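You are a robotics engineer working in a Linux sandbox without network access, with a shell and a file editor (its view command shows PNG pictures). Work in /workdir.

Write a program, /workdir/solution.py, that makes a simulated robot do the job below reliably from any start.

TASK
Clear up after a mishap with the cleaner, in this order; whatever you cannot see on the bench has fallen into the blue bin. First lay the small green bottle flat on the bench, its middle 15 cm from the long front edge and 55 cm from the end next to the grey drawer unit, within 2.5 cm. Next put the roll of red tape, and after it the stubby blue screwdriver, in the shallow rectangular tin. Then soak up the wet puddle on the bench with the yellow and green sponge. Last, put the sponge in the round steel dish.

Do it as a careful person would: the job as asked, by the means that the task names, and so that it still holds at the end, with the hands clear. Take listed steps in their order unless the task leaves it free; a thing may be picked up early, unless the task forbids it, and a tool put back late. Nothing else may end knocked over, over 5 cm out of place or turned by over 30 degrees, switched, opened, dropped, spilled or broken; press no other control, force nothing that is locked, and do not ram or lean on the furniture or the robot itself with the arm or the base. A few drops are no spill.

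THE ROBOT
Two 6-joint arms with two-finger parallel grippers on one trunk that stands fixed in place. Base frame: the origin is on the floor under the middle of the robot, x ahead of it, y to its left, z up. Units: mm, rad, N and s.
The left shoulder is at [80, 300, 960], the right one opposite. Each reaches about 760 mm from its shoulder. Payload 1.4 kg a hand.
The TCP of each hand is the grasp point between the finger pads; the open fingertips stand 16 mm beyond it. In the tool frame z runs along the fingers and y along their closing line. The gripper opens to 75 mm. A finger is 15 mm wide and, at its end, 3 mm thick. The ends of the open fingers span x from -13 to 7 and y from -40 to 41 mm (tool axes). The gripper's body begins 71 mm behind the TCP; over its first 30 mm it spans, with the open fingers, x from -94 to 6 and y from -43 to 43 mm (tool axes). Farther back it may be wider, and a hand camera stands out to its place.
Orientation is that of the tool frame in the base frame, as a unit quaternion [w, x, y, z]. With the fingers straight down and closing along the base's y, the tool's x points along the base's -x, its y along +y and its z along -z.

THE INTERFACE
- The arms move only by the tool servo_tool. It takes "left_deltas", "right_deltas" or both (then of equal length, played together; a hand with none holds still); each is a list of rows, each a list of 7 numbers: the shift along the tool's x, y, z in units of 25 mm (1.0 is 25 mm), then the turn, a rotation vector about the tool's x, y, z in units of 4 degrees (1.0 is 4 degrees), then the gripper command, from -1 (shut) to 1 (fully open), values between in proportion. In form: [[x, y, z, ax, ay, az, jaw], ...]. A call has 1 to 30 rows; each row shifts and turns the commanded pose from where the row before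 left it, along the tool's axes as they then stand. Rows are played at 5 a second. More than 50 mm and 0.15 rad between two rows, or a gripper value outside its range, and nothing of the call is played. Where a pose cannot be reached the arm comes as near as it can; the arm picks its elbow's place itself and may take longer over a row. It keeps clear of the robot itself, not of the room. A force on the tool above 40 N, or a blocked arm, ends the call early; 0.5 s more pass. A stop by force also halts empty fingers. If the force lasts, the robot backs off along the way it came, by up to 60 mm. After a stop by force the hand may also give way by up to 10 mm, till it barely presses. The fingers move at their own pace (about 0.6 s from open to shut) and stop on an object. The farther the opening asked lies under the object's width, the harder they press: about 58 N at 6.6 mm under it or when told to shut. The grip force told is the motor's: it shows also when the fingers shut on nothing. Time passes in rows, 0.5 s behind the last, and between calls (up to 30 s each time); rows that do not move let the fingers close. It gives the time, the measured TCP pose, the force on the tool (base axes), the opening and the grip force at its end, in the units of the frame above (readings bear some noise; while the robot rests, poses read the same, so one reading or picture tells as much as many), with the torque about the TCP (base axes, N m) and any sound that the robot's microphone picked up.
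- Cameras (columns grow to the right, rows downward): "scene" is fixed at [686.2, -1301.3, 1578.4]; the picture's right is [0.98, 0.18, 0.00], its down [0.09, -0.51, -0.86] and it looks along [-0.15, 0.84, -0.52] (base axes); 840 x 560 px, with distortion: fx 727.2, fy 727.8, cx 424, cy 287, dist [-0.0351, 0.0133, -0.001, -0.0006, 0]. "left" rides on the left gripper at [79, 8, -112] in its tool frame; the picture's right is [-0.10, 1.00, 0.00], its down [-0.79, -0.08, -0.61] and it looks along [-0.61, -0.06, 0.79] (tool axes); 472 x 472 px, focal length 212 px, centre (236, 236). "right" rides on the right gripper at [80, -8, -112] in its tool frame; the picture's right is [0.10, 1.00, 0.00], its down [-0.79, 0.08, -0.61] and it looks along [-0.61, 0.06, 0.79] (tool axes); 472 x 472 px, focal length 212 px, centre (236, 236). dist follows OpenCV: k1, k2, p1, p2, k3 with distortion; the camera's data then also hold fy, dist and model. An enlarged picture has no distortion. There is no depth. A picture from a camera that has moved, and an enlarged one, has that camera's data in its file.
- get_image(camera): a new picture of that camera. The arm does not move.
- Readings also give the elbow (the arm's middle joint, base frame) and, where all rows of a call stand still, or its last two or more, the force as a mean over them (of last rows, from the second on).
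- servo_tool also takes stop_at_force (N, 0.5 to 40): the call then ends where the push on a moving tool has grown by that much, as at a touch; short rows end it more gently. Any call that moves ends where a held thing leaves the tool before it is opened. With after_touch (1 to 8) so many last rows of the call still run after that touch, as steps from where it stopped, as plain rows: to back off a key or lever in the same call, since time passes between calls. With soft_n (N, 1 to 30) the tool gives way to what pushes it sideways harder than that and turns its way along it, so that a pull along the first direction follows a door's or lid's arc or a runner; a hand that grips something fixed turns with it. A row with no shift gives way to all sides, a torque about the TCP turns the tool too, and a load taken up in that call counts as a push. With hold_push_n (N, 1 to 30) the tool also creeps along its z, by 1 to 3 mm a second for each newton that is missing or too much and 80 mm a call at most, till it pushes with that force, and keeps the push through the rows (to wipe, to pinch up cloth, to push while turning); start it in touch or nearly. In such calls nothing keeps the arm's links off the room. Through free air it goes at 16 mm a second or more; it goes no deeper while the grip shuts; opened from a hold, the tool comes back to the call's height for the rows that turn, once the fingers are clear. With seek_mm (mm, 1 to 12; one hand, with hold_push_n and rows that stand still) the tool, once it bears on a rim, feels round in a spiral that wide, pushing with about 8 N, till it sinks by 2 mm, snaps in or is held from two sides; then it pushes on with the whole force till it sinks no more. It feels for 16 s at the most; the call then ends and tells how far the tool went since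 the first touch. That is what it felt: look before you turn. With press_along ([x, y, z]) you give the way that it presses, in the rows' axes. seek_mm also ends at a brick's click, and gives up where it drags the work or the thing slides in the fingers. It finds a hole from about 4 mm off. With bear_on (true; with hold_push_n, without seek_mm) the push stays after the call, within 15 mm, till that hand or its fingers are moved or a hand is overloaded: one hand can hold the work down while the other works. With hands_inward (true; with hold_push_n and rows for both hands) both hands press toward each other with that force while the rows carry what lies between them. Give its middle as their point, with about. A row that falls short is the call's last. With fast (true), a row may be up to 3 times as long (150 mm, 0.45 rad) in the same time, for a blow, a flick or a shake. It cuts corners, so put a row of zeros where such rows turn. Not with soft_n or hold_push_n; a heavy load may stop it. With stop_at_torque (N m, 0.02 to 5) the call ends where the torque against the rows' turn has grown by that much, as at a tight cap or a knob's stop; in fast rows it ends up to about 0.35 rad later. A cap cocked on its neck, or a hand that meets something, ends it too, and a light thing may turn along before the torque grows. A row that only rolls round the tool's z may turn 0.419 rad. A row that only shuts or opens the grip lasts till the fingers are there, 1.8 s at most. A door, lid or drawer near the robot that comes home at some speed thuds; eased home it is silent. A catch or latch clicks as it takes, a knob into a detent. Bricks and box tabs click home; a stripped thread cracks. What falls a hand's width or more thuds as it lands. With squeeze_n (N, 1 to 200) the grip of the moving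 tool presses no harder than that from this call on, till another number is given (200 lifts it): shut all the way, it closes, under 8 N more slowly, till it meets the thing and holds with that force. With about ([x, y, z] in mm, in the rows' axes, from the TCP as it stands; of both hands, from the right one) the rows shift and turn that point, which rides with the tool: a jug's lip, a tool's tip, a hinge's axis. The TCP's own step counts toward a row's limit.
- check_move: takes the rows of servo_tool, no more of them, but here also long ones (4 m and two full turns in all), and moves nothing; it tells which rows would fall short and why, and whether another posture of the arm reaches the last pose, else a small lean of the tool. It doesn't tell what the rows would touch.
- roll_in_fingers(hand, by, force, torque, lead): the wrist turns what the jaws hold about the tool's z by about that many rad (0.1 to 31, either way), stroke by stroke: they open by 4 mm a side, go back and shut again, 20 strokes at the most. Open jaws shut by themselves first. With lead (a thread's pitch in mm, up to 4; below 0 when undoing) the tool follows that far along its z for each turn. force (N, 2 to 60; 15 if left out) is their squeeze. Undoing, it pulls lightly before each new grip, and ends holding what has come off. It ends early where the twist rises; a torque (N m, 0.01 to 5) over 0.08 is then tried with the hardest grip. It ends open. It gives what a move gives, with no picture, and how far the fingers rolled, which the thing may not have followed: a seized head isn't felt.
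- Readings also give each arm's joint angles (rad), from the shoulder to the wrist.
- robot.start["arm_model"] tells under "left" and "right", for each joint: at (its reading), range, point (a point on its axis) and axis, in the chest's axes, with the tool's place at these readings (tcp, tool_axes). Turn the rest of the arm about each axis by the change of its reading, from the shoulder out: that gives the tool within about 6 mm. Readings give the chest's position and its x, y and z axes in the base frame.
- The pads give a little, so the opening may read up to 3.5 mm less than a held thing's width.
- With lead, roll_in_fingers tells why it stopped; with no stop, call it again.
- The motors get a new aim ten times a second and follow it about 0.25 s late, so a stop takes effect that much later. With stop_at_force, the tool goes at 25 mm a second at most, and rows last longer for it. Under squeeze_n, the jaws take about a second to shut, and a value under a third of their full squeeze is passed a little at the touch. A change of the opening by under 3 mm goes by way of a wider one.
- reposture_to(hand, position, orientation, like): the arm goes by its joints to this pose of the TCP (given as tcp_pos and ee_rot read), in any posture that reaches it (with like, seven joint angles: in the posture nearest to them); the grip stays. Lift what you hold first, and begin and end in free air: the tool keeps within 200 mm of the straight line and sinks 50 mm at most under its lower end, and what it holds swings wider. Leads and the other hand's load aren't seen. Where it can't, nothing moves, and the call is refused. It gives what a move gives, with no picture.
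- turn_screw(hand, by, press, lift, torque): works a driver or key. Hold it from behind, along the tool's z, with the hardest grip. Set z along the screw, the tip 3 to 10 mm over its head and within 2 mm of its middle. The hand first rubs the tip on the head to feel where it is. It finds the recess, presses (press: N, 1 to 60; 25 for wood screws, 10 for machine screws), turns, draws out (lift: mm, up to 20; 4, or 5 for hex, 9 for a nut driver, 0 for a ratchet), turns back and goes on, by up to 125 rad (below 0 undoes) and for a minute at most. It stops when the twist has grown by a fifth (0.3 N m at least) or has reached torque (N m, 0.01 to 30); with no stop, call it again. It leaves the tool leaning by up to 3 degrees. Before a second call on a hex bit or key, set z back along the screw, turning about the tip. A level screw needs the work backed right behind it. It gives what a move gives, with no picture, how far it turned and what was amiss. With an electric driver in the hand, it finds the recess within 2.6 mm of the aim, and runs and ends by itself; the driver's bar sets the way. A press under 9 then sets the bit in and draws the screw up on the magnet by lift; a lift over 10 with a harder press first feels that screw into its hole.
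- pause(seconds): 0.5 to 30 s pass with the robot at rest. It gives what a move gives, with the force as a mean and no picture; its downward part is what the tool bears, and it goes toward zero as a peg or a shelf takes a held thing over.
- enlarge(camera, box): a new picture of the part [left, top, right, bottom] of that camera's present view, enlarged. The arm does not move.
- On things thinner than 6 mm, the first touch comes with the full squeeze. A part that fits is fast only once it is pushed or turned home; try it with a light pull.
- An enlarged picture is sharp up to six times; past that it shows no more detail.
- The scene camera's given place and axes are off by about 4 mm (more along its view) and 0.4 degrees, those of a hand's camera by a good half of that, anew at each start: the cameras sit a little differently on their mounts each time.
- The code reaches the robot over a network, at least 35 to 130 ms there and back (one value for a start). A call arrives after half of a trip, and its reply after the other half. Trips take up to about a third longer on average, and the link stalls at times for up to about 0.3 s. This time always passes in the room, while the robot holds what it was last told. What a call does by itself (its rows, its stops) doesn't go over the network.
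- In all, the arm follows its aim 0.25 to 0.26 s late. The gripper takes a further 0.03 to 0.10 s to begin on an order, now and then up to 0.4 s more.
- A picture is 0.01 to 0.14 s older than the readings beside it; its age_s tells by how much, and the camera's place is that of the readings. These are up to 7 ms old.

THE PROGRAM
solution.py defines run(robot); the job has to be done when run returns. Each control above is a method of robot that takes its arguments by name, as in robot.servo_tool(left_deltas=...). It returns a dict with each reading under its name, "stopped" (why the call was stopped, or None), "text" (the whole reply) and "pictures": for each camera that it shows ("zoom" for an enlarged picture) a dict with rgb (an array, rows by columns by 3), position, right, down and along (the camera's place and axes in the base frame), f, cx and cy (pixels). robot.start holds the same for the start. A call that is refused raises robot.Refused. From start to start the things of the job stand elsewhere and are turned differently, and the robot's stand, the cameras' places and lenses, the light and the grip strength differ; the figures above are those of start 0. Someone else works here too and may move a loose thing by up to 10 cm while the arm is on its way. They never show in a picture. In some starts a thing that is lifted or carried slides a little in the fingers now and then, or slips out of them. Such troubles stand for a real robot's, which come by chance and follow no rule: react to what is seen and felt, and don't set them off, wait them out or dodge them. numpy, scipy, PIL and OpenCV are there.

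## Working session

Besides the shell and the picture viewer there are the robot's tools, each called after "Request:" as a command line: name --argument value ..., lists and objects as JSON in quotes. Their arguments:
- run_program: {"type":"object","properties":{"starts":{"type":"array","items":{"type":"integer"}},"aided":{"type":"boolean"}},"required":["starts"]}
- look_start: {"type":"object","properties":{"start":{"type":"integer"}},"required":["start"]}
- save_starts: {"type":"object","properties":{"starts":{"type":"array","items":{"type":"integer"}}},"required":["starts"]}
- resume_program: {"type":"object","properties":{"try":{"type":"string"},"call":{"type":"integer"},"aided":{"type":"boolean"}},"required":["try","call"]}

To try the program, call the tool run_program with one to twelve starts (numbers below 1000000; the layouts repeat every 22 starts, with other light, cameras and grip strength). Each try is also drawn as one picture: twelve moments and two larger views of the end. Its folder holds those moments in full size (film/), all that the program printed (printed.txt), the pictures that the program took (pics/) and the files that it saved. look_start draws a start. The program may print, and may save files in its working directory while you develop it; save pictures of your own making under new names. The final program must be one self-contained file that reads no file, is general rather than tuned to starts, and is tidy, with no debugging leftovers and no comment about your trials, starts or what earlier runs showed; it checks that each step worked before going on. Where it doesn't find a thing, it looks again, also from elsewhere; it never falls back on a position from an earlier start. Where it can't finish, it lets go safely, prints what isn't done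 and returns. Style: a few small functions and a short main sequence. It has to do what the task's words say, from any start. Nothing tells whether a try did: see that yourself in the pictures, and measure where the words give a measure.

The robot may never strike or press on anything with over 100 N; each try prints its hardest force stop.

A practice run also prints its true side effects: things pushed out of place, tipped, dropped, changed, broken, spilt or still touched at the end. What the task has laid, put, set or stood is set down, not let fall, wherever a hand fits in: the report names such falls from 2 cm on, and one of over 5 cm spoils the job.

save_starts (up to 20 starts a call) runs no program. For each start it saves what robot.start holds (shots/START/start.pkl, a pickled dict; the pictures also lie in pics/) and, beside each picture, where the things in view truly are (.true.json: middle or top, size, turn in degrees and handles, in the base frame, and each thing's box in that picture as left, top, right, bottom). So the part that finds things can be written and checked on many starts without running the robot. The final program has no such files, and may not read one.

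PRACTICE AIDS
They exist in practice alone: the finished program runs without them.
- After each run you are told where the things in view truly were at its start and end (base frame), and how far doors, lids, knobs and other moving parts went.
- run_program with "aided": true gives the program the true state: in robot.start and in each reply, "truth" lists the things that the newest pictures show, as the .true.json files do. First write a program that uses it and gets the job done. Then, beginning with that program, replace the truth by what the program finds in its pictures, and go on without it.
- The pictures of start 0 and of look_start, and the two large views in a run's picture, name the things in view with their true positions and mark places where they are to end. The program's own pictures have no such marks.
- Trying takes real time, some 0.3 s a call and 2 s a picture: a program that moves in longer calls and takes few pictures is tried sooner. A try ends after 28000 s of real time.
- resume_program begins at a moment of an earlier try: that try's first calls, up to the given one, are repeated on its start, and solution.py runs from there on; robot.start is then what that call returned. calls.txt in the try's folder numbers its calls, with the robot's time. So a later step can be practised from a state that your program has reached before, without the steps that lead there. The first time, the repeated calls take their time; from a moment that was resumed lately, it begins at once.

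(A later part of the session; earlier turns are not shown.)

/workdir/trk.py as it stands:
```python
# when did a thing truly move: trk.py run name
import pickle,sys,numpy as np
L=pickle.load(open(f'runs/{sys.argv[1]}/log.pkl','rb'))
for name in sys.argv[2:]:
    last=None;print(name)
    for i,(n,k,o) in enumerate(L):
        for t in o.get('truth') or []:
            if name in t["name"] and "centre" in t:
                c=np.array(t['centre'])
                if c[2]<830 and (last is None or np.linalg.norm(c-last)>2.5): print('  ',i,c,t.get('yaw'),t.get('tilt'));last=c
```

Request:
run_program --starts '[4,1,9,2,21,0]' --aided true

```text
start 4: the program ran to its end; ended at 535 s after 267 calls; force stops 0; side effects: none; picture: runs/030_start4/film.png
truly, at the start (base frame, mm): cleaner bottle middle [434.0, -179.0, 786.0], turned -166.0 degrees; wide bench top top [550.0, -70.0, 760.0], turned -90.0 degrees; insulating tape middle [491.0, -118.0, 773.0], turned -90.0 degrees; cleaner tin middle [526.0, -332.0, 776.0], turned -82.0 degrees; stubby screwdriver middle [410.0, -90.0, 780.0], turned -90.0 degrees; sponge middle [591.0, 75.0, 776.0]; screw dish middle [397.0, 353.0, 781.0], turned 17.0 degrees; core offcut middle [525.0, -211.0, 767.0], turned 8.0 degrees; bottle cap middle [421.0, -129.0, 786.0], turned -166.0 degrees; steel bin middle [470.0, -130.0, 802.0], turned -90.0 degrees; copper coil middle [652.0, -310.0, 778.0], turned -125.0 degrees; choke core middle [656.0, -297.0, 778.0], turned -125.0 degrees; dust brush middle [650.0, 280.0, 768.0], turned -86.0 degrees; copper coil middle [666.0, -289.0, 778.0], turned -125.0 degrees; core offcut middle [464.0, -40.0, 767.0], turned 109.0 degrees; copper coil middle [665.0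, -379.0, 778.0], turned -70.0 degrees
truly, at the end (base frame, mm): cleaner bottle middle [414.0, 97.0, 782.0], turned -93.0 degrees; wide bench top top [550.0, -70.0, 760.0], turned -90.0 degrees; insulating tape middle [510.0, -305.0, 773.0], turned -8.0 degrees; cleaner tin middle [527.0, -331.0, 776.0], turned -80.0 degrees; stubby screwdriver middle [551.0, -327.0, 780.0], turned 81.0 degrees; sponge middle [591.0, 75.0, 776.0]; screw dish middle [397.0, 353.0, 781.0], turned 17.0 degrees; choke core middle [665.0, -392.0, 778.0], turned -70.0 degrees; core offcut middle [525.0, -211.0, 767.0], turned 8.0 degrees; copper coil middle [665.0, -379.0, 778.0], turned -70.0 degrees; copper coil middle [673.0, -402.0, 778.0], turned -70.0 degrees; copper coil middle [652.0, -310.0, 778.0], turned -125.0 degrees; choke core middle [656.0, -297.0, 778.0], turned -125.0 degrees; steel yoke middle [694.0, -381.0, 778.0], turned -70.0 degrees; dust brush middle [650.0, 280.0, 768.0], turned -86.0 degrees; copper coil middle [666.0, -289.0, 778.0], turned -125.0 degrees
truly, parts that move: supply rocker switch turns from -11 (shut) to 11 (open) degrees: -11 at the start, -11 to -11 on the way, -11 at the end; scrap scale tare button slides from 0 (shut) to 2 (open) mm: -0 at the start, -0 to -0 on the way, -0 at the end
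DROPPED bottle wall 0
Trying again, because the bottle had to be drawn to a better place.
DROPPED bottle wall 0
Trying again, because something is under the right hand.
Trying again, because something is under the right hand.
Trying again, because the bottle is not where it was.
Trying again, because something is under the right hand.
Trying again, because something is under the right hand.
Trying again, because the bottle had to be drawn to a better place.
DROPPED screwdriver wall 3
Trying again, because the screwdriver had to be drawn to a better place.
DROPPED screwdriver wall 0
Stopped, because test over. Not done: soak up the puddle, put the sponge in the dish, check the bottle.

start 1: the program ran to its end; ended at 583 s after 297 calls; force stops 0; side effects: none; picture: runs/030_start1/film.png
truly, at the start (base frame, mm): cleaner bottle middle [484.0, -229.0, 786.0], turned -166.0 degrees; insulating tape middle [541.0, -168.0, 773.0], turned -90.0 degrees; cleaner tin middle [510.0, -471.0, 776.0], turned 146.0 degrees; stubby screwdriver middle [460.0, -140.0, 780.0], turned -90.0 degrees; sponge middle [619.0, 39.0, 776.0]; screw dish middle [478.0, 295.0, 781.0], turned 92.0 degrees; bottle cap middle [471.0, -179.0, 786.0], turned -166.0 degrees; steel bin middle [520.0, -180.0, 802.0], turned -90.0 degrees; core offcut middle [575.0, -261.0, 767.0], turned 8.0 degrees; core offcut middle [514.0, -90.0, 767.0], turned 109.0 degrees; choke core middle [706.0, -347.0, 778.0], turned -125.0 degrees; copper coil middle [702.0, -360.0, 778.0], turned -125.0 degrees; dust brush middle [700.0, 230.0, 768.0], turned -86.0 degrees; copper coil middle [716.0, -339.0, 778.0], turned -125.0 degrees; steel yoke middle [731.0, -365.0, 778.0], turned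 -125.0 degrees; copper coil middle [715.0, -429.0, 778.0], turned -70.0 degrees
truly, at the end (base frame, mm): cleaner bottle middle [451.0, 48.0, 781.0], turned -90.0 degrees; wide bench top top [600.0, -120.0, 760.0], turned -90.0 degrees; insulating tape middle [530.0, -497.0, 773.0], turned -83.0 degrees; cleaner tin middle [512.0, -472.0, 776.0], turned 146.0 degrees; stubby screwdriver middle [505.0, -465.0, 783.0], turned -62.0 degrees; sponge middle [619.0, 39.0, 776.0]; screw dish middle [478.0, 295.0, 781.0], turned 92.0 degrees; core offcut middle [574.0, -261.0, 767.0], turned 8.0 degrees; steel bin middle [520.0, -179.0, 802.0], turned -90.0 degrees; copper coil middle [702.0, -360.0, 778.0], turned -125.0 degrees; choke core middle [706.0, -347.0, 778.0], turned -125.0 degrees; choke core middle [715.0, -442.0, 778.0], turned -70.0 degrees; copper coil middle [715.0, -429.0, 778.0], turned -70.0 degrees; copper coil middle [723.0, -452.0, 778.0], turned -70.0 degrees; copper coil middle [716.0, -339.0, 778.0], turned -125.0 degrees; steel yoke middle [731.0, -365.0, 778.0], turned -125.0 degrees
truly, parts that move: scrap scale tare button slides from 0 (shut) to 2 (open) mm: -0 at the start, -0 to -0 on the way, -0 at the end; supply rocker switch turns from -11 (shut) to 11 (open) degrees: -11 at the start, -11 to -11 on the way, -11 at the end
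DROPPED bottle wall 0
Trying again, because the bottle had to be drawn to a better place.
Trying again, because the bottle had to be drawn to a better place.
DROPPED bottle wall 0
Trying again, because the bottle had to be drawn to a better place.
Trying again, because the bottle had to be drawn to a better place.
DROPPED screwdriver wall 0
Trying again, because the screwdriver had to be drawn to a better place.
DROPPED screwdriver wall 0
Trying again, because the screwdriver had to be drawn to a better place.
Trying again, because the screwdriver had to be drawn to a better place.
Stopped, because test over. Not done: soak up the puddle, put the sponge in the dish, check the bottle.

start 9: the program ran to its end; ended at 840 s after 423 calls; force stops 0; side effects: none; picture: runs/030_start9/film.png
truly, at the start (base frame, mm): cleaner bottle middle [434.0, -229.0, 786.0], turned -166.0 degrees; insulating tape middle [491.0, -168.0, 773.0], turned -90.0 degrees; cleaner tin middle [480.0, -546.0, 776.0], turned -68.0 degrees; stubby screwdriver middle [410.0, -140.0, 780.0], turned -90.0 degrees; sponge middle [596.0, 52.0, 776.0]; screw dish middle [496.0, 314.0, 781.0], turned -58.0 degrees; bottle cap middle [421.0, -179.0, 786.0], turned -166.0 degrees; steel bin middle [470.0, -180.0, 802.0], turned -90.0 degrees; core offcut middle [525.0, -261.0, 767.0], turned 8.0 degrees; core offcut middle [464.0, -90.0, 767.0], turned 109.0 degrees; core offcut middle [524.0, -96.0, 767.0], turned -71.0 degrees; choke core middle [656.0, -347.0, 778.0], turned -125.0 degrees; copper coil middle [652.0, -360.0, 778.0], turned -125.0 degrees; dust brush middle [650.0, 230.0, 768.0], turned -86.0 degrees; copper coil middle [666.0, -339.0, 778.0], turned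 -125.0 degrees; steel yoke middle [681.0, -365.0, 778.0], turned -125.0 degrees
truly, at the end (base frame, mm): cleaner bottle middle [378.0, 49.0, 782.0], turned -135.0 degrees; wide bench top top [550.0, -120.0, 760.0], turned -90.0 degrees; insulating tape middle [456.0, -526.0, 773.0], turned -66.0 degrees; cleaner tin middle [474.0, -544.0, 776.0], turned -66.0 degrees; stubby screwdriver middle [495.0, -546.0, 781.0], turned 106.0 degrees; sponge middle [596.0, 52.0, 776.0]; screw dish middle [496.0, 314.0, 781.0], turned -58.0 degrees; core offcut middle [507.0, -260.0, 767.0], turned 9.0 degrees; scrap scale tare button middle [654.0, 410.0, 779.0], slid to -0.0 (shut 0.0, open 2.0); copper coil middle [652.0, -360.0, 778.0], turned -125.0 degrees; choke core middle [665.0, -442.0, 778.0], turned -70.0 degrees; steel bin middle [450.0, -179.0, 802.0], turned -90.0 degrees; copper coil middle [665.0, -429.0, 778.0], turned -70.0 degrees; choke core middle [656.0, -347.0, 778.0], turned -125.0 degrees; copper coil middle [673.0, -452.0, 778.0], turned -70.0 degrees; copper coil middle [666.0, -339.0, 778.0], turned -125.0 degrees
truly, parts that move: supply rocker switch turns from -11 (shut) to 11 (open) degrees: -11 at the start, -11 to -11 on the way, -11 at the end; scrap scale tare button slides from 0 (shut) to 2 (open) mm: -0 at the start, -0 to -0 on the way, -0 at the end
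DROPPED bottle wall 0
Trying again, because something is under the right hand.
Trying again, because the bottle had to be drawn to a better place.
DROPPED bottle wall 1
Trying again, because the bottle had to be drawn to a better place.
Trying again, because the bottle had to be drawn to a better place.
Trying again, because something is under the right hand.
Trying again, because something is under the right hand.
Trying again, because something is under the right hand.
Trying again, because something is under the right hand.
Trying again, because something is under the right hand.
Trying again, because something is under the right hand.
Trying again, because something is under the right hand.
Trying again, because something is under the right hand.
Trying again, because the screwdriver is not where it was.
Trying again, because the screwdriver is not where it was.
DROPPED screwdriver wall 0
Trying again, because the screwdriver is not where it was.
DROPPED screwdriver wall 0
Trying again, because the screwdriver had to be drawn to a better place.
Trying again, because the right arm was stopped: stopped in row 5 (right hand): the held thing left the tool; the commanded pose is now the measured one.
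Trying again, because the screwdriver had to be drawn to a better place.
Stopped, because test over. Not done: soak up the puddle, put the sponge in the dish, check the bottle.

start 2: the program ran to its end; ended at 542 s after 311 calls; force stops 0; side effects: none; picture: runs/030_start2/film.png
truly, at the start (base frame, mm): cleaner bottle middle [484.0, -179.0, 786.0], turned -166.0 degrees; insulating tape middle [541.0, -118.0, 773.0], turned -90.0 degrees; cleaner tin middle [528.0, -404.0, 776.0], turned -110.0 degrees; stubby screwdriver middle [460.0, -90.0, 780.0], turned -90.0 degrees; sponge middle [630.0, 97.0, 776.0]; screw dish middle [451.0, 340.0, 781.0], turned 15.0 degrees; bottle cap middle [471.0, -129.0, 786.0], turned -166.0 degrees; core offcut middle [575.0, -211.0, 767.0], turned 8.0 degrees; steel bin middle [520.0, -130.0, 802.0], turned -90.0 degrees; core offcut middle [514.0, -40.0, 767.0], turned 109.0 degrees; copper coil middle [702.0, -310.0, 778.0], turned -125.0 degrees; choke core middle [706.0, -297.0, 778.0], turned -125.0 degrees; dust brush middle [700.0, 280.0, 768.0], turned -86.0 degrees; core offcut middle [574.0, -46.0, 767.0], turned -71.0 degrees; copper coil middle [716.0, -289.0, 778.0], turned -125.0 degrees; copper coil middle [715.0, -379.0, 778.0], turned -70.0 degrees
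truly, at the end (base frame, mm): cleaner bottle middle [456.0, 115.0, 782.0], turned -74.0 degrees; wide bench top top [600.0, -70.0, 760.0], turned -90.0 degrees; insulating tape middle [531.0, -438.0, 773.0], turned -105.0 degrees; cleaner tin middle [529.0, -409.0, 776.0], turned -110.0 degrees; stubby screwdriver middle [533.0, -398.0, 788.0], turned -72.0 degrees; sponge middle [630.0, 97.0, 776.0]; screw dish middle [451.0, 340.0, 781.0], turned 15.0 degrees; core offcut middle [580.0, -211.0, 767.0], turned 1.0 degrees; choke core middle [715.0, -392.0, 778.0], turned -70.0 degrees; copper coil middle [715.0, -379.0, 778.0], turned -70.0 degrees; steel bin middle [519.0, -130.0, 802.0], turned -90.0 degrees; copper coil middle [702.0, -310.0, 778.0], turned -125.0 degrees; copper coil middle [723.0, -402.0, 778.0], turned -70.0 degrees; choke core middle [706.0, -297.0, 778.0], turned -125.0 degrees; bottle cap middle [406.0, 101.0, 782.0], turned -74.0 degrees; dust brush middle [700.0, 280.0, 768.0], turned -86.0 degrees
truly, parts that move: supply rocker switch turns from -11 (shut) to 11 (open) degrees: -11 at the start, -11 to -11 on the way, -11 at the end
DROPPED bottle wall 3
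Trying again, because the bottle had to be drawn to a better place.
Trying again, because the bottle had to be drawn to a better place.
DROPPED bottle wall 0
Trying again, because the bottle had to be drawn to a better place.
Trying again, because the bottle had to be drawn to a better place.
Trying again, because the right arm was stopped: stopped in row 5 (right hand): the held thing left the tool; the commanded pose is now the measured one.
DROPPED screwdriver wall 0
Trying again, because the screwdriver had to be drawn to a better place.
DROPPED screwdriver wall 3
Trying again, because the screwdriver is not where it was.
Trying again, because the screwdriver had to be drawn to a better place.
Stopped, because test over. Not done: soak up the puddle, put the sponge in the dish, check the bottle.

start 21: the program ran to its end; ended at 718 s after 404 calls; force stops 0; side effects: none; picture: runs/030_start21/film.png
truly, at the start (base frame, mm): cleaner bottle middle [484.0, -229.0, 786.0], turned -166.0 degrees; insulating tape middle [541.0, -168.0, 773.0], turned -90.0 degrees; cleaner tin middle [440.0, -525.0, 776.0], turned -25.0 degrees; stubby screwdriver middle [460.0, -140.0, 780.0], turned -90.0 degrees; sponge middle [584.0, 115.0, 776.0]; screw dish middle [533.0, 361.0, 781.0], turned -170.0 degrees; bottle cap middle [471.0, -179.0, 786.0], turned -166.0 degrees; steel bin middle [520.0, -180.0, 802.0], turned -90.0 degrees; core offcut middle [575.0, -261.0, 767.0], turned 8.0 degrees; core offcut middle [514.0, -90.0, 767.0], turned 109.0 degrees; choke core middle [706.0, -347.0, 778.0], turned -125.0 degrees; copper coil middle [702.0, -360.0, 778.0], turned -125.0 degrees; dust brush middle [700.0, 230.0, 768.0], turned -86.0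 degrees; copper coil middle [716.0, -339.0, 778.0], turned -125.0 degrees; steel yoke middle [731.0, -365.0, 778.0], turned -125.0 degrees; copper coil middle [715.0, -429.0, 778.0], turned -70.0 degrees
truly, at the end (base frame, mm): cleaner bottle middle [452.0, 57.0, 781.0], turned -134.0 degrees; wide bench top top [600.0, -120.0, 760.0], turned -90.0 degrees; insulating tape middle [470.0, -527.0, 773.0], turned -126.0 degrees; cleaner tin middle [439.0, -526.0, 776.0], turned -24.0 degrees; stubby screwdriver middle [434.0, -514.0, 782.0], turned 11.0 degrees; sponge middle [584.0, 115.0, 776.0]; screw dish middle [533.0, 361.0, 781.0], turned -170.0 degrees; core offcut middle [578.0, -262.0, 767.0], turned 9.0 degrees; steel bin middle [523.0, -181.0, 802.0], turned -90.0 degrees; scrap scale tare button middle [704.0, 410.0, 779.0], slid to -0.0 (shut 0.0, open 2.0); copper coil middle [702.0, -360.0, 778.0], turned -125.0 degrees; choke core middle [715.0, -442.0, 778.0], turned -70.0 degrees; choke core middle [706.0, -347.0, 778.0], turned -125.0 degrees; copper coil middle [715.0, -429.0, 778.0], turned -70.0 degrees; copper coil middle [723.0, -452.0, 778.0], turned -70.0 degrees; copper coil middle [716.0, -339.0, 778.0], turned -125.0 degrees
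truly, parts that move: supply rocker switch turns from -11 (shut) to 11 (open) degrees: -11 at the start, -11 to -11 on the way, -11 at the end; scrap scale tare button slides from 0 (shut) to 2 (open) mm: -0 at the start, -0 to -0 on the way, -0 at the end
DROPPED bottle wall 2
Trying again, because the bottle had to be drawn to a better place.
DROPPED bottle wall 0
Trying again, because something is under the right hand.
Trying again, because the bottle had to be drawn to a better place.
Trying again, because the bottle had to be drawn to a better place.
DROPPED screwdriver wall 0
Trying again, because the screwdriver had to be drawn to a better place.
DROPPED screwdriver wall 3
Trying again, because the screwdriver had to be drawn to a better place.
Trying again, because something is under the right hand.
Trying again, because something is under the right hand.
Trying again, because something is under the right hand.
Trying again, because the screwdriver had to be drawn to a better place.
Trying again, because something is under the right hand.
Trying again, because something is under the right hand.
Trying again, because something is under the right hand.
Trying again, because something is under the right hand.
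Stopped, because test over. Not done: soak up the puddle, put the sponge in the dish, check the bottle.

start 0: the program ran to its end; ended at 842 s after 416 calls; force stops 0; side effects: none; picture: runs/030_start0/film.png
truly, at the start (base frame, mm): cleaner bottle middle [534.0, -229.0, 786.0], turned -166.0 degrees; wide bench top top [650.0, -120.0, 760.0], turned -90.0 degrees; insulating tape middle [591.0, -168.0, 773.0], turned -90.0 degrees; cleaner tin middle [603.0, -484.0, 776.0], turned -100.0 degrees; stubby screwdriver middle [510.0, -140.0, 780.0], turned -90.0 degrees; sponge middle [658.0, 113.0, 776.0]; screw dish middle [616.0, 317.0, 781.0], turned -5.0 degrees; bottle cap middle [521.0, -179.0, 786.0], turned -166.0 degrees; steel bin middle [570.0, -180.0, 802.0], turned -90.0 degrees; core offcut middle [625.0, -261.0, 767.0], turned 8.0 degrees; core offcut middle [564.0, -90.0, 767.0], turned 109.0 degrees; core offcut middle [624.0, -96.0, 767.0], turned -71.0 degrees; choke core middle [756.0, -347.0, 778.0], turned -125.0 degrees; copper coil middle [752.0, -360.0, 778.0], turned -125.0 degrees; dust brush middle [750.0, 230.0, 768.0], turned -86.0 degrees; copper coil middle [766.0, -339.0, 778.0], turned -125.0 degrees
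truly, at the end (base frame, mm): cleaner bottle middle [479.0, 41.0, 782.0], turned -135.0 degrees; wide bench top top [650.0, -120.0, 760.0], turned -90.0 degrees; insulating tape middle [584.0, -515.0, 773.0], turned -96.0 degrees; cleaner tin middle [603.0, -492.0, 776.0], turned -106.0 degrees; stubby screwdriver middle [622.0, -495.0, 787.0], turned -110.0 degrees; sponge middle [658.0, 113.0, 776.0]; screw dish middle [616.0, 317.0, 781.0], turned -5.0 degrees; core offcut middle [597.0, -265.0, 767.0], turned 5.0 degrees; steel bin middle [544.0, -180.0, 802.0], turned -94.0 degrees; copper coil middle [752.0, -360.0, 778.0], turned -125.0 degrees; scrap scale tare button middle [754.0, 410.0, 779.0], slid to -0.0 (shut 0.0, open 2.0); choke core middle [765.0, -442.0, 778.0], turned -70.0 degrees; choke core middle [756.0, -347.0, 778.0], turned -125.0 degrees; copper coil middle [765.0, -429.0, 778.0], turned -70.0 degrees; copper coil middle [773.0, -452.0, 778.0], turned -70.0 degrees; copper coil middle [766.0, -339.0, 778.0], turned -125.0 degrees
truly, parts that move: scrap scale tare button slides from 0 (shut) to 2 (open) mm: -0 at the start, -0 to -0 on the way, -0 at the end; supply rocker switch turns from -11 (shut) to 11 (open) degrees: -11 at the start, -11 to -11 on the way, -11 at the end
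DROPPED bottle wall 0
Trying again, because something is under the right hand.
Trying again, because something is under the right hand.
Trying again, because something is under the right hand.
Trying again, because something is under the right hand.
Trying again, because something is under the right hand.
Trying again, because something is under the right hand.
Trying again, because something is under the right hand.
Trying again, because the bottle had to be drawn to a better place.
Trying again, because something is under the right hand.
Trying again, because something is under the right hand.
DROPPED bottle wall 0
Trying again, because the bottle had to be drawn to a better place.
Trying again, because the bottle had to be drawn to a better place.
Trying again, because something is under the right hand.
Trying again, because the bottle had to be drawn to a better place.
DROPPED screwdriver wall 0
Trying again, because the screwdriver had to be drawn to a better place.
DROPPED screwdriver wall 0
Trying again, because the screwdriver is not where it was.
Trying again, because the screwdriver had to be drawn to a better place.
Stopped, because test over. Not done: soak up the puddle, put the sponge in the dish, check the bottle.
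```

```bash
cd /workdir; for s in 4 0; do echo == $s; sed -n '/DROPPED bottle/,/DROPPED screw/p' runs/030_start$s/dev.txt | grep -E "PRINT|spot bottle|PLAN|confirm" | head -70; python3 trk.py 030_start$s "cleaner bottle"; done
```

```text
== 4
 31 PRINT DROPPED bottle wall 0
 33 spot bottle 0.36  [ 399. -153.] 104 err [-0. -1.] 1 z786 tilt 90  FOUND form 0 rival 0.00
 35 spot bottle 0.36  [ 399. -153.] 104 err [-0. -1.] 1 z786 tilt 90  FOUND form 0 rival 0.00
 38 confirm bottle 0.46  [ 401. -156.] 103 err [ 2. -4.] -0 z786 tilt 90  seen 1.00
 42 PRINT Trying again, because the bottle had to be drawn to a better place.
 47 spot bottle 0.44  [ 406. -153.] 111 err [-0. -1.] 0 z786 tilt 90  FOUND form 0 rival 0.00
 47 PLAN bottle 119.5 (-10, 0, 22) 180 10 [ 406. -153.  764.  111.  -18.] [ 470. -132.  764.  180.   -6.] loc [0. 0.] 90
 50 confirm bottle 0.60  [ 407. -152.] 110 err [1. 0.] -1 z786 tilt 90  seen 1.00
 52 confirm bottle 0.63  [ 406. -157.] 111 err [-0. -5.] 0 z786 tilt 90  seen 1.00
 62 PRINT DROPPED bottle wall 0
 64 spot bottle 0.46  [ 397. -124.] 263 err [ 3. -1.] 114 z798 tilt 112  FOUND form 0 rival 0.00
 66 spot bottle 0.41  [ 398. -124.] 261 err [ 4. -1.] 112 z798 tilt 112  FOUND form 0 rival 0.00
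 69 confirm bottle 0.52  [ 393. -123.] 273 err [-1.  0.] 124 z798 tilt 112  seen 1.00
 71 PRINT Trying again, because something is under the right hand.
 76 spot bottle 0.39  [ 398. -123.] 261 err [4. 0.] 111 z798 tilt 111  FOUND form 0 rival 0.00
 79 confirm bottle 0.53  [ 393. -122.] 273 err [-1.  1.] 123 z798 tilt 111  seen 1.00
 83 PRINT Trying again, because something is under the right hand.
 88 spot bottle 0.26 LOW [ 400. -123.] 258 err [ 6. -0.] 107 z797 tilt 111  FOUND form 0 rival 0.13
 91 confirm bottle 0.53  [ 393. -121.] 273 err [-1.  2.] 122 z797 tilt 111  seen 1.00
 91 PRINT Trying again, because the bottle is not where it was.
 94 spot bottle 0.49  [ 397. -121.] 268 err [3. 2.] 117 z797 tilt 111  FOUND form 0 rival 0.00
 97 confirm bottle 0.57  [ 392. -125.] 274 err [-2. -2.] 123 z797 tilt 111  seen 1.00
 99 PRINT Trying again, because something is under the right hand.
104 spot bottle 0.39  [ 398. -122.] 261 err [4. 1.] 108 z797 tilt 111  FOUND form 0 rival 0.00
107 confirm bottle 0.56  [ 393. -121.] 273 err [-1.  2.] 120 z797 tilt 111  seen 1.00
110 PRINT Trying again, because something is under the right hand.
115 spot bottle 0.39  [ 397. -123.] 263 err [3. 0.] 111 z797 tilt 111  FOUND form 0 rival 0.00
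118 confirm bottle 0.55  [ 393. -122.] 273 err [-1.  1.] 121 z797 tilt 111  seen 1.00
122 PRINT Trying again, because the bottle had to be drawn to a better place.
127 spot bottle 0.58  [ 419. -127.] 260 err [ 7. -1.] 1 z798 tilt 112  FOUND form 0 rival 0.00
127 PLAN bottle 48.2 (5, 0, 22) 180 15 [ 419. -127.  764.  260.   21.] [400.  99. 760. 180.   6.] 
130 confirm bottle 0.58  [ 412. -127.] 272 err [-0. -1.] 13 z798 tilt 112  seen 1.00
136 confirm bottle 0.51  [ 407. -127.] 277 err [-5. -1.] 18 z798 tilt 112  seen 1.00
153 spot bottle 0.71  [412.  96.] 178 err [-2. -1.] 1 z782 tilt 90  FOUND form 0 rival 0.00
153 PLAN screwdriver 47.4 (2, 0, 16.5) 180 15 [399. -67. 764. 264.  21.] [ 544. -365.  764.   98.   12.] loc [-33. -13.] 0
155 PLAN tape 5.0 (0, 24, 9.5) 180 5 [ 491. -119.  764.  100.    0.] [ 510. -308.  764.  188.    0.] loc [29. 12.] 90
158 confirm tape 0.85  [ 491. -119.] 0 err [ 0. -1.] 0 z773 tilt 0  seen 1.00
160 confirm tape 0.76  [ 490. -118.] 0 err [-1.  0.] 0 z773 tilt 0  seen 0.85
171 confirm tin 0.37  [ 526. -334.] 98 err [ 0. -2.] 0 z776 tilt 0  seen 0.75
185 PLAN screwdriver 17.4 (2, 0, 16.5) 0 0 [407. -64. 764. 278. -15.] [ 469. -131.  764.   90.    0.] loc [0. 0.] 0
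188 confirm screwdriver 0.46  [407. -64.] 282 err [-1. -1.] 0 z780 tilt 0  seen 1.00
190 confirm screwdriver 0.37 LOW [408. -62.] 282 err [-0.  1.] 0 z780 tilt 0  seen 1.00
201 PRINT DROPPED screwdriver wall 3
cleaner bottle
   0 [ 434. -179.  786.] -166.0 90
   26 [ 433. -180.  818.] -166.0 90
   30 [ 399. -152.  786.] -167.0 90
   42 [ 406. -152.  786.] -159.0 90
   56 [ 408. -151.  818.] -159.0 90
   61 [ 394. -123.  798.] -121.0 112
   122 [ 411. -126.  798.] -12.0 112
   147 [402.  97. 810.] -113.0 113
   148 [403.  97. 795.] -113.0 114
   149 [414.  97. 782.] -93.0 90
== 0
 38 PRINT DROPPED bottle wall 0
 40 spot bottle 0.42  [ 502. -184.] 266 err [3. 4.] -5 z795 tilt 109  FOUND form 0 rival 0.00
 42 spot bottle 0.43  [ 502. -185.] 266 err [3. 3.] -5 z795 tilt 109  FOUND form 0 rival 0.00
 45 confirm bottle 0.65  [ 498. -184.] 275 err [-1.  4.] 4 z795 tilt 109  seen 1.00
 49 PRINT Trying again, because something is under the right hand.
 54 spot bottle 0.44  [ 502. -185.] 266 err [3. 4.] -4 z795 tilt 108  FOUND form 0 rival 0.00
 57 confirm bottle 0.35 LOW [ 497. -181.] 274 err [-2.  8.] 4 z795 tilt 108  seen 0.40
 60 PRINT Trying again, because something is under the right hand.
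 65 spot bottle 0.30 LOW [ 504. -184.] 264 err [5. 5.] -7 z794 tilt 108  FOUND form 0 rival 0.00
 68 confirm bottle 0.68  [ 498. -186.] 274 err [-1.  3.] 3 z794 tilt 108  seen 0.96
 71 PRINT Trying again, because something is under the right hand.
 76 spot bottle 0.35  [ 512. -186.] 269 err [13.  3.] -2 z794 tilt 108  FOUND form 0 rival 0.00
 79 confirm bottle 0.68  [ 498. -186.] 276 err [-1.  3.] 5 z794 tilt 108  seen 1.00
 82 PRINT Trying again, because something is under the right hand.
 87 spot bottle 0.44  [ 502. -187.] 267 err [3. 3.] -4 z794 tilt 107  FOUND form 0 rival 0.00
 90 confirm bottle 0.57  [ 498. -185.] 276 err [-1.  5.] 5 z794 tilt 107  seen 1.00
 92 PRINT Trying again, because something is under the right hand.
 97 spot bottle 0.43  [ 502. -187.] 267 err [3. 3.] -1 z794 tilt 107  FOUND form 0 rival 0.00
100 confirm bottle 0.65  [ 498. -186.] 274 err [-1.  4.] 6 z794 tilt 107  seen 1.00
102 PRINT Trying again, because something is under the right hand.
107 spot bottle 0.31 LOW [ 503. -186.] 266 err [4. 5.] -4 z793 tilt 107  FOUND form 0 rival 0.00
110 confirm bottle 0.68  [ 499. -187.] 274 err [-0.  4.] 4 z793 tilt 107  seen 1.00
112 PRINT Trying again, because something is under the right hand.
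117 spot bottle 0.35  [ 512. -188.] 269 err [13.  4.] -1 z793 tilt 106  FOUND form 0 rival 0.00
120 confirm bottle 0.70  [ 498. -189.] 276 err [-1.  3.] 6 z793 tilt 106  seen 0.96
127 PRINT Trying again, because the bottle had to be drawn to a better place.
132 spot bottle 0.67  [ 543. -178.] 312 err [-0.  3.] 0 z786 tilt 90  FOUND form 0 rival 0.00
132 PLAN bottle 113.4 (-10, 0, 22) 0 20 [ 543. -178.  764.  312.   15.] [ 571. -177.  764.   60.  -12.] loc [0. 0.] 330
135 confirm bottle 0.54  [ 543. -178.] 312 err [-0.  3.] 0 z786 tilt 90  seen 1.00
137 confirm bottle 0.42  [ 540. -177.] 314 err [-3.  4.] 2 z786 tilt 90  seen 0.88
141 PRINT Trying again, because something is under the right hand.
147 spot bottle 0.69  [ 542. -178.] 312 err [-0.  2.] 0 z785 tilt 90  FOUND form 0 rival 0.00
147 PLAN bottle 105.4 (-10, 0, 22) 0 25 [ 542. -178.  764.  312.   12.] [ 568. -176.  764.   30.    6.] loc [0. 0.] 300
150 confirm bottle 0.51  [ 542. -179.] 312 err [-0.  1.] 0 z785 tilt 90  seen 1.00
152 confirm bottle 0.41  [ 541. -177.] 312 err [-1.  3.] 0 z785 tilt 90  seen 0.90
154 PRINT Trying again, because something is under the right hand.
159 spot bottle 0.60  [ 543. -179.] 312 err [1. 1.] 0 z785 tilt 90  FOUND form 0 rival 0.00
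159 PLAN bottle 76.9 (-10, 0, 22) 0 20 [ 543. -179.  764.  312.   18.] [ 565. -179.  764.   30.   12.] loc [0. 0.] 300
162 confirm bottle 0.54  [ 542. -178.] 312 err [-0.  2.] 0 z785 tilt 90  seen 1.00
168 confirm bottle 0.40  [ 539. -177.] 314 err [-3.  3.] 2 z785 tilt 90  seen 0.89
178 PRINT DROPPED bottle wall 0
180 spot bottle 0.25 LOW [ 478. -149.] 98 err [-2.  3.] -0 z786 tilt 90  FOUND form 0 rival 0.15
182 spot bottle 0.31 LOW [ 479. -151.] 98 err [-1.  1.] -0 z786 tilt 90  FOUND form 0 rival 0.25
185 confirm bottle 0.42  [ 478. -149.] 98 err [-2.  3.] -0 z786 tilt 90  seen 1.00
192 PRINT Trying again, because the bottle had to be drawn to a better place.
197 spot bottle 0.41  [ 488. -148.] 104 err [0. 2.] 2 z786 tilt 90  FOUND form 0 rival 0.00
200 confirm bottle 0.48  [ 488. -149.] 103 err [0. 1.] 1 z786 tilt 90  seen 1.00
205 PRINT Trying again, because the bottle had to be drawn to a better place.
210 spot bottle 0.40  [ 487. -148.] 104 err [-1.  2.] 2 z786 tilt 90  FOUND form 0 rival 0.00
210 PLAN bottle 59.3 (-10, 0, 22) 0 35 [ 487. -148.  764.  104.    6.] [479.  49. 760.   0.   0.] 
213 confirm bottle 0.33 LOW [ 486. -150.] 104 err [-2.  0.] 2 z786 tilt 90  seen 1.00
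215 confirm bottle 0.30 LOW [ 484. -146.] 106 err [-4.  4.] 4 z786 tilt 90  seen 1.00
219 PRINT Trying again, because something is under the right hand.
224 spot bottle 0.33 LOW [ 486. -144.] 94 err [3. 6.] -9 z786 tilt 90  FOUND form 0 rival 0.00
227 confirm bottle 0.44  [ 483. -150.] 104 err [-0. -0.] 1 z786 tilt 90  seen 1.00
230 PRINT Trying again, because the bottle had to be drawn to a better place.
235 spot bottle 0.72  [ 515. -138.] 126 err [-1.  3.] 2 z786 tilt 90  FOUND form 0 rival 0.00
235 PLAN bottle 53.8 (-10, 0, 22) 180 0 [ 515. -138.  764.  126.   24.] [479.  49. 760. 315. -12.] 
238 confirm bottle 0.71  [ 516. -139.] 124 err [-0.  2.] 0 z786 tilt 90  seen 0.91
240 confirm bottle 0.58  [ 517. -139.] 123 err [1. 2.] -1 z786 tilt 90  seen 0.93
267 spot bottle 0.61  [478.  42.] 315 err [-1.  1.] -180 z782 tilt 90  FOUND form 0 rival 0.00
267 PLAN screwdriver 24.9 (2, 0, 16.5) 0 0 [520. -88. 764. 302.   9.] [ 624. -451.  764.  250.   18.] loc [ 33. -13.] 170
269 PLAN tape 12.7 (0, 24, 9.5) 0 25 [ 591. -166.  764.  350.    0.] [ 589. -507.  764.  350.    0.] loc [-28.  12.] 270
272 confirm tape 0.89  [ 591. -167.] 0 err [0. 1.] 0 z773 tilt 0  seen 1.00
276 confirm tape 0.87  [ 594. -171.] 0 err [ 3. -3.] 0 z773 tilt 0  seen 0.98
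288 confirm tin 0.43  [ 603. -480.] 80 err [0. 4.] 0 z776 tilt 0  seen 0.75
306 spot bottle 0.72  [478.  42.] 315 err [-1.  1.] -180 z782 tilt 90  FOUND form 0 rival 0.00
306 PLAN screwdriver 10.4 (2, 0, 16.5) 0 0 [522. -90. 764. 300.  12.] [ 541. -180.  764.  270.    0.] loc [0. 0.] 184
309 confirm screwdriver 0.39 LOW [521. -89.] 304 err [-2.  3.] -2 z780 tilt 0  seen 1.00
311 confirm screwdriver 0.36 LOW [520. -88.] 302 err [-3.  4.] -3 z780 tilt 0  seen 1.00
cleaner bottle
   0 [ 534. -229.  786.] -166.0 90
   32 [ 534. -228.  818.] -166.0 90
   37 [ 499. -188.  795.] 1.0 109
   92 [ 499. -190.  793.] 0.0 107
   122 [ 514. -191.  790.] 4.0 103
   123 [ 520. -189.  789.] 7.0 100
   127 [ 544. -180.  787.] 6.0 94
   143 [ 542. -180.  785.] 42.0 90
   170 [ 535. -182.  786.] 43.0 90
   172 [ 517. -183.  788.] 34.0 93
   177 [ 480. -152.  786.] -172.0 90
   192 [ 488. -150.  786.] -168.0 90
   221 [ 483. -150.  786.] -167.0 90
   229 [ 489. -148.  786.] -164.0 90
   230 [ 517. -140.  786.] -146.0 90
   245 [ 514. -140.  786.] -146.0 90
   247 [ 511. -141.  785.] -149.0 90
   248 [ 502. -140.  806.] -147.0 90
   255 [482.  47. 825.] -132.0 91
   256 [482.  46. 798.] -132.0 91
   257 [482.  46. 794.] -132.0 91
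   258 [483.  46. 782.] -133.0 91
   263 [479.  41. 782.] -135.0 90
```

```bash
cd /workdir; for s in 9; do echo == $s; sed -n '/DROPPED bottle wall 1/,/DROPPED screw/p' runs/030_start$s/dev.txt | grep -E "PRINT|spot bottle|PLAN bottle|confirm bottle|(move|trim) r .* (7[0-9][0-9]|8[0-3][0-9])\.\]" | head -90; python3 trk.py 030_start$s "cleaner bottle";python3 trk.py 030_start$s "steel bin"; done
```

```text
== 9
 80 PRINT DROPPED bottle wall 1
 82 spot bottle 0.82  [ 527. -154.] 269 err [ 2. -0.] 177 z787 tilt 96  FOUND form 0 rival 0.00
 84 spot bottle 0.81  [ 527. -154.] 269 err [ 2. -0.] 177 z787 tilt 96  FOUND form 0 rival 0.00
 87 confirm bottle 0.74  [ 526. -151.] 270 err [1. 3.] 178 z787 tilt 96  seen 0.98
 88 move r [ 521. -145.  835.] [ 92.  10. -17.] d [1. 0. 0.] F [-2. -1.  2.] o 0.0 sp 96
 89 move r [ 526. -145.  825.] [ 92.  10. -18.] d [-1. -0. 11.] F [-4. -1.  6.] o 0.0 sp 97
 90 move r [ 500. -143.  826.] [ 92.  11. -20.] d [12.  2.  0.] F [6. 2. 2.] o 0.0 sp 130
 90 PRINT Trying again, because the bottle had to be drawn to a better place.
 95 spot bottle 0.83  [ 516. -155.] 269 err [ 2. -1.] 180 z787 tilt 96  FOUND form 0 rival 0.00
 98 confirm bottle 0.78  [ 514. -152.] 270 err [-0.  2.] -179 z787 tilt 96  seen 1.00
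 99 move r [ 512. -148.  831.] [ 92.  15. -15.] d [ 0. -1. -0.] F [-3. -1.  3.] o 0.0 sp 103
100 move r [ 525. -144.  814.] [ 93.  16. -16.] d [8. 2. 3.] F [-1. -1.  2.] o 0.0 sp 103
101 trim r [ 514. -146.  808.] [ 92.  15. -14.] d [-3.  0. -3.] F [ 5.  1. -1.] o 0.0 sp 106
102 trim r [ 514. -149.  811.] [ 92.  15. -14.] d [-3. -3. -0.] F [-2.  1. -1.] o 0.0 sp 105
103 trim r [ 516. -146.  811.] [ 92.  15. -14.] d [-2.  1.  0.] F [-3. -0.  2.] o 0.0 sp 105
104 move r [ 481. -144.  813.] [ 92.  16. -15.] d [4. 2. 2.] F [ 6.  2. -3.] o 0.0 sp 137
104 PRINT Trying again, because the bottle had to be drawn to a better place.
109 spot bottle 0.65  [ 472. -166.] 304 err [ 1. -1.] -179 z785 tilt 91  FOUND form 0 rival 0.00
109 PLAN bottle 62.2 (5, 0, 22) 180 0 [ 472. -166.  764.  304.   15.] [380.  51. 760. 315.   0.] 
112 confirm bottle 0.75  [ 472. -166.] 304 err [ 1. -1.] -179 z785 tilt 91  seen 1.00
113 move r [ 485. -163.  834.] [123.  -7.   9.] d [0. 0. 2.] F [-6. -3. -0.] o 61.6 sp 3
114 confirm bottle 0.68  [ 469. -164.] 305 err [-2.  1.] -178 z785 tilt 91  seen 1.00
115 move r [ 480. -163.  815.] [126.  -8.  12.] d [2. 1. 2.] F [-2. -2.  1.] o 61.6 sp -0
116 trim r [ 478. -164.  814.] [125.  -9.  13.] d [-0.  0.  1.] F [-4. -4.  2.] o 61.6 sp -2
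117 move r [ 481. -163.  809.] [125.  -7.  11.] d [ 8.  4. 19.] F [ 4.  1. 10.] o 61.3 sp 13
117 PRINT Trying again, because something is under the right hand.
119 move r [ 473. -167.  822.] [125.  -8.  11.] d [ -8.  -4. -22.] F [ 5.  2. -2.] o 62.1 sp 6
122 spot bottle 0.81  [ 473. -166.] 304 err [ 2. -1.] -179 z785 tilt 91  FOUND form 0 rival 0.00
122 PLAN bottle 65.3 (5, 0, 22) 180 5 [ 473. -166.  764.  304.   15.] [380.  51. 760. 180.   0.] 
125 confirm bottle 0.73  [ 472. -166.] 304 err [ 1. -1.] -179 z785 tilt 91  seen 1.00
126 move r [ 483. -165.  833.] [123.  -3.  12.] d [ 1.  1. -0.] F [-8. -4. -0.] o 62.1 sp 1
127 confirm bottle 0.67  [ 469. -163.] 305 err [-2.  2.] -178 z785 tilt 91  seen 1.00
128 move r [ 474. -168.  814.] [124.  -4.  14.] d [-1. -1.  0.] F [-8. -3.  2.] o 62.1 sp 1
129 move r [ 474. -166.  802.] [125.  -3.  15.] d [ 3.  4. 11.] F [6. 2. 6.] o 61.4 sp 9
129 PRINT Trying again, because something is under the right hand.
131 move r [ 470. -168.  823.] [124.  -4.  13.] d [ -4.  -2. -13.] F [ 8.  4. -2.] o 61.7 sp 6
134 spot bottle 0.76  [ 473. -166.] 304 err [ 2. -1.] -179 z785 tilt 91  FOUND form 0 rival 0.00
134 PLAN bottle 60.2 (5, 0, 22) 180 0 [ 473. -166.  764.  304.   15.] [380.  51. 760. 315.   0.] 
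137 confirm bottle 0.74  [ 472. -166.] 302 err [ 1. -1.] 179 z785 tilt 91  seen 1.00
138 move r [ 489. -161.  833.] [122.  -7.   9.] d [0. 0. 2.] F [-5. -2.  0.] o 61.7 sp 3
139 confirm bottle 0.64  [ 470. -163.] 304 err [-1.  2.] -179 z785 tilt 91  seen 1.00
140 move r [ 484. -160.  815.] [123.  -8.  11.] d [1. 1. 3.] F [-2. -1.  1.] o 61.7 sp 0
141 trim r [ 484. -161.  814.] [124.  -8.  11.] d [1. 1. 2.] F [-1. -1.  3.] o 61.7 sp 1
142 trim r [ 484. -160.  814.] [124.  -8.  12.] d [1. 1. 2.] F [-4. -3.  4.] o 61.7 sp -1
143 trim r [ 484. -161.  814.] [124.  -8.  12.] d [1. 1. 2.] F [ 1. -1.  5.] o 61.4 sp -0
144 move r [ 486. -161.  810.] [124.  -7.  11.] d [ 8.  4. 21.] F [ 4.  2. 12.] o 61.4 sp 8
144 PRINT Trying again, because something is under the right hand.
146 move r [ 476. -166.  815.] [123.  -8.  12.] d [-10.  -5. -30.] F [ 7.  2. -1.] o 61.5 sp 5
149 spot bottle 0.76  [ 474. -165.] 304 err [ 2. -0.] -179 z786 tilt 90  FOUND form 0 rival 0.00
149 PLAN bottle 58.8 (5, 0, 22) 180 0 [ 474. -165.  764.  304.   15.] [380.  51. 760. 315.   0.] 
152 confirm bottle 0.77  [ 473. -166.] 304 err [ 1. -1.] -179 z786 tilt 90  seen 1.00
153 move r [ 486. -163.  835.] [124.  -7.   9.] d [1. 1. 3.] F [-7. -3.  1.] o 61.5 sp 0
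154 trim r [ 484. -165.  829.] [123.  -7.  10.] d [-2. -1. -3.] F [ 1.  1. -0.] o 61.5 sp 1
155 trim r [ 486. -162.  832.] [124.  -7.   9.] d [1. 1. 0.] F [-2. -1. -2.] o 61.5 sp 2
156 confirm bottle 0.66  [ 469. -163.] 305 err [-3.  2.] -178 z786 tilt 90  seen 1.00
157 move r [ 479. -164.  817.] [125.  -8.  12.] d [1. 0. 4.] F [1. 1. 1.] o 61.5 sp 2
158 trim r [ 479. -164.  813.] [125.  -9.  12.] d [-0. -0.  0.] F [-0. -0.  2.] o 61.5 sp 1
159 move r [ 480. -163.  809.] [125.  -7.  11.] d [ 7.  5. 19.] F [ 6.  1. 11.] o 61.2 sp 9
159 PRINT Trying again, because something is under the right hand.
161 move r [ 475. -167.  821.] [125.  -8.  11.] d [ -6.  -5. -23.] F [ 5.  2. -1.] o 61.6 sp 9
164 spot bottle 0.66  [ 474. -165.] 304 err [ 2. -0.] -179 z786 tilt 90  FOUND form 0 rival 0.00
164 PLAN bottle 64.3 (5, 0, 22) 180 0 [ 474. -165.  764.  304.   15.] [380.  51. 760. 315.   0.] 
167 confirm bottle 0.76  [ 472. -165.] 304 err [-0. -0.] -179 z786 tilt 90  seen 1.00
168 move r [ 484. -165.  837.] [123.  -7.  10.] d [3. 0. 4.] F [-1.  0.  0.] o 61.6 sp -1
169 trim r [ 480. -163.  831.] [124.  -8.  11.] d [-1.  1. -2.] F [5. 1. 1.] o 61.6 sp -2
170 trim r [ 482. -166.  832.] [123.  -8.  11.] d [-0. -1. -1.] F [ 3.  3. -2.] o 61.6 sp -1
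171 confirm bottle 0.67  [ 469. -163.] 304 err [-3.  2.] -179 z786 tilt 90  seen 1.00
172 move r [ 478. -165.  817.] [124.  -8.  12.] d [2. 1. 2.] F [-0.  1.  2.] o 61.6 sp 3
173 trim r [ 474. -166.  813.] [124.  -8.  13.] d [-1. -0. -2.] F [-5. -3.  0.] o 61.6 sp 3
174 move r [ 476. -167.  809.] [123.  -7.  12.] d [ 6.  3. 18.] F [6. 2. 8.] o 61.5 sp 11
174 PRINT Trying again, because something is under the right hand.
176 move r [ 472. -168.  826.] [123.  -8.  11.] d [ -4.  -2. -17.] F [ 3.  1. -2.] o 61.7 sp 5
179 spot bottle 0.83  [ 473. -166.] 304 err [ 2. -1.] -179 z786 tilt 90  FOUND form 0 rival 0.00
179 PLAN bottle 59.8 (5, 0, 22) 180 0 [ 473. -166.  764.  304.   15.] [380.  51. 760. 315.   0.] 
182 confirm bottle 0.74  [ 472. -167.] 304 err [ 1. -2.] -179 z786 tilt 90  seen 1.00
183 move r [ 486. -162.  833.] [124.  -7.   9.] d [-2.  0.  2.] F [-8. -3.  1.] o 61.7 sp 4
184 trim r [ 490. -163.  831.] [123.  -7.   9.] d [ 2. -1.  0.] F [-5. -3. -0.] o 61.7 sp 4
185 confirm bottle 0.64  [ 469. -164.] 305 err [-2.  1.] -178 z786 tilt 90  seen 1.00
186 move r [ 481. -162.  814.] [125.  -8.  12.] d [-0.  0.  2.] F [6. 2. 3.] o 61.6 sp 1
187 move r [ 483. -161.  809.] [125.  -7.  11.] d [ 7.  4. 20.] F [ 3.  2. 10.] o 61.1 sp 8
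187 PRINT Trying again, because something is under the right hand.
189 move r [ 477. -164.  819.] [125.  -8.  11.] d [ -7.  -3. -25.] F [ 3.  0. -1.] o 61.7 sp 6
192 spot bottle 0.77  [ 473. -165.] 304 err [ 2. -0.] -179 z786 tilt 90  FOUND form 0 rival 0.00
192 PLAN bottle 63.5 (5, 0, 22) 180 0 [ 473. -165.  764.  304.   15.] [380.  51. 760. 315.   0.] 
195 confirm bottle 0.74  [ 472. -166.] 302 err [ 1. -1.] 179 z786 tilt 90  seen 1.00
196 move r [ 486. -162.  836.] [122.  -6.   9.] d [1. 2. 4.] F [-9. -5.  0.] o 61.7 sp 4
197 trim r [ 485. -165.  831.] [122.  -7.  10.] d [ 0. -1. -1.] F [-0.  1.  1.] o 61.7 sp 2
198 confirm bottle 0.67  [ 469. -163.] 305 err [-2.  2.] -178 z786 tilt 90  seen 1.00
199 move r [ 477. -163.  814.] [125.  -9.  12.] d [-1.  0.  0.] F [-4. -3.  2.] o 61.7 sp 1
200 move r [ 480. -164.  809.] [125.  -7.  11.] d [ 7.  4. 19.] F [6. 3. 9.] o 61.4 sp 11
cleaner bottle
   0 [ 434. -229.  786.] -166.0 90
   31 [ 434. -229.  818.] -166.0 90
   36 [ 396. -167.  801.] -14.0 115
   47 [ 375. -178.  797.] 46.0 111
   48 [ 375. -173.  799.] 13.0 113
   56 [ 420. -181.  786.] 167.0 90
   73 [ 424. -182.  785.] 168.0 91
   74 [ 421. -181.  785.] 169.0 90
   75 [ 418. -181.  817.] 169.0 90
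   79 [ 525. -154.  787.] -178.0 96
   90 [ 513. -154.  787.] 179.0 96
   101 [ 498. -158.  786.] -161.0 94
   104 [ 474. -163.  786.] -147.0 90
   106 [ 471. -165.  785.] -147.0 91
   202 [ 468. -168.  797.] -146.0 90
   206 [380.  48. 825.] -136.0 90
   208 [381.  49. 808.] -136.0 90
   209 [380.  51. 783.] -136.0 90
   213 [378.  48. 790.] -136.0 90
   217 [379.  51. 824.] -136.0 91
   218 [381.  49. 822.] -136.0 91
   220 [380.  48. 809.] -136.0 91
   221 [382.  50. 804.] -136.0 91
   222 [380.  47. 804.] -136.0 90
   223 [382.  50. 809.] -136.0 91
   224 [380.  47. 806.] -136.0 91
   225 [382.  49. 782.] -136.0 90
   230 [380.  48. 787.] -136.0 90
   234 [383.  49. 825.] -136.0 91
   235 [381.  47. 822.] -136.0 91
   237 [382.  50. 810.] -136.0 90
   238 [380.  49. 806.] -135.0 90
   239 [379.  51. 782.] -136.0 90
steel bin
   0 [ 470. -180.  802.] -90.0 0
   47 [ 451. -179.  802.] -90.0 0
```

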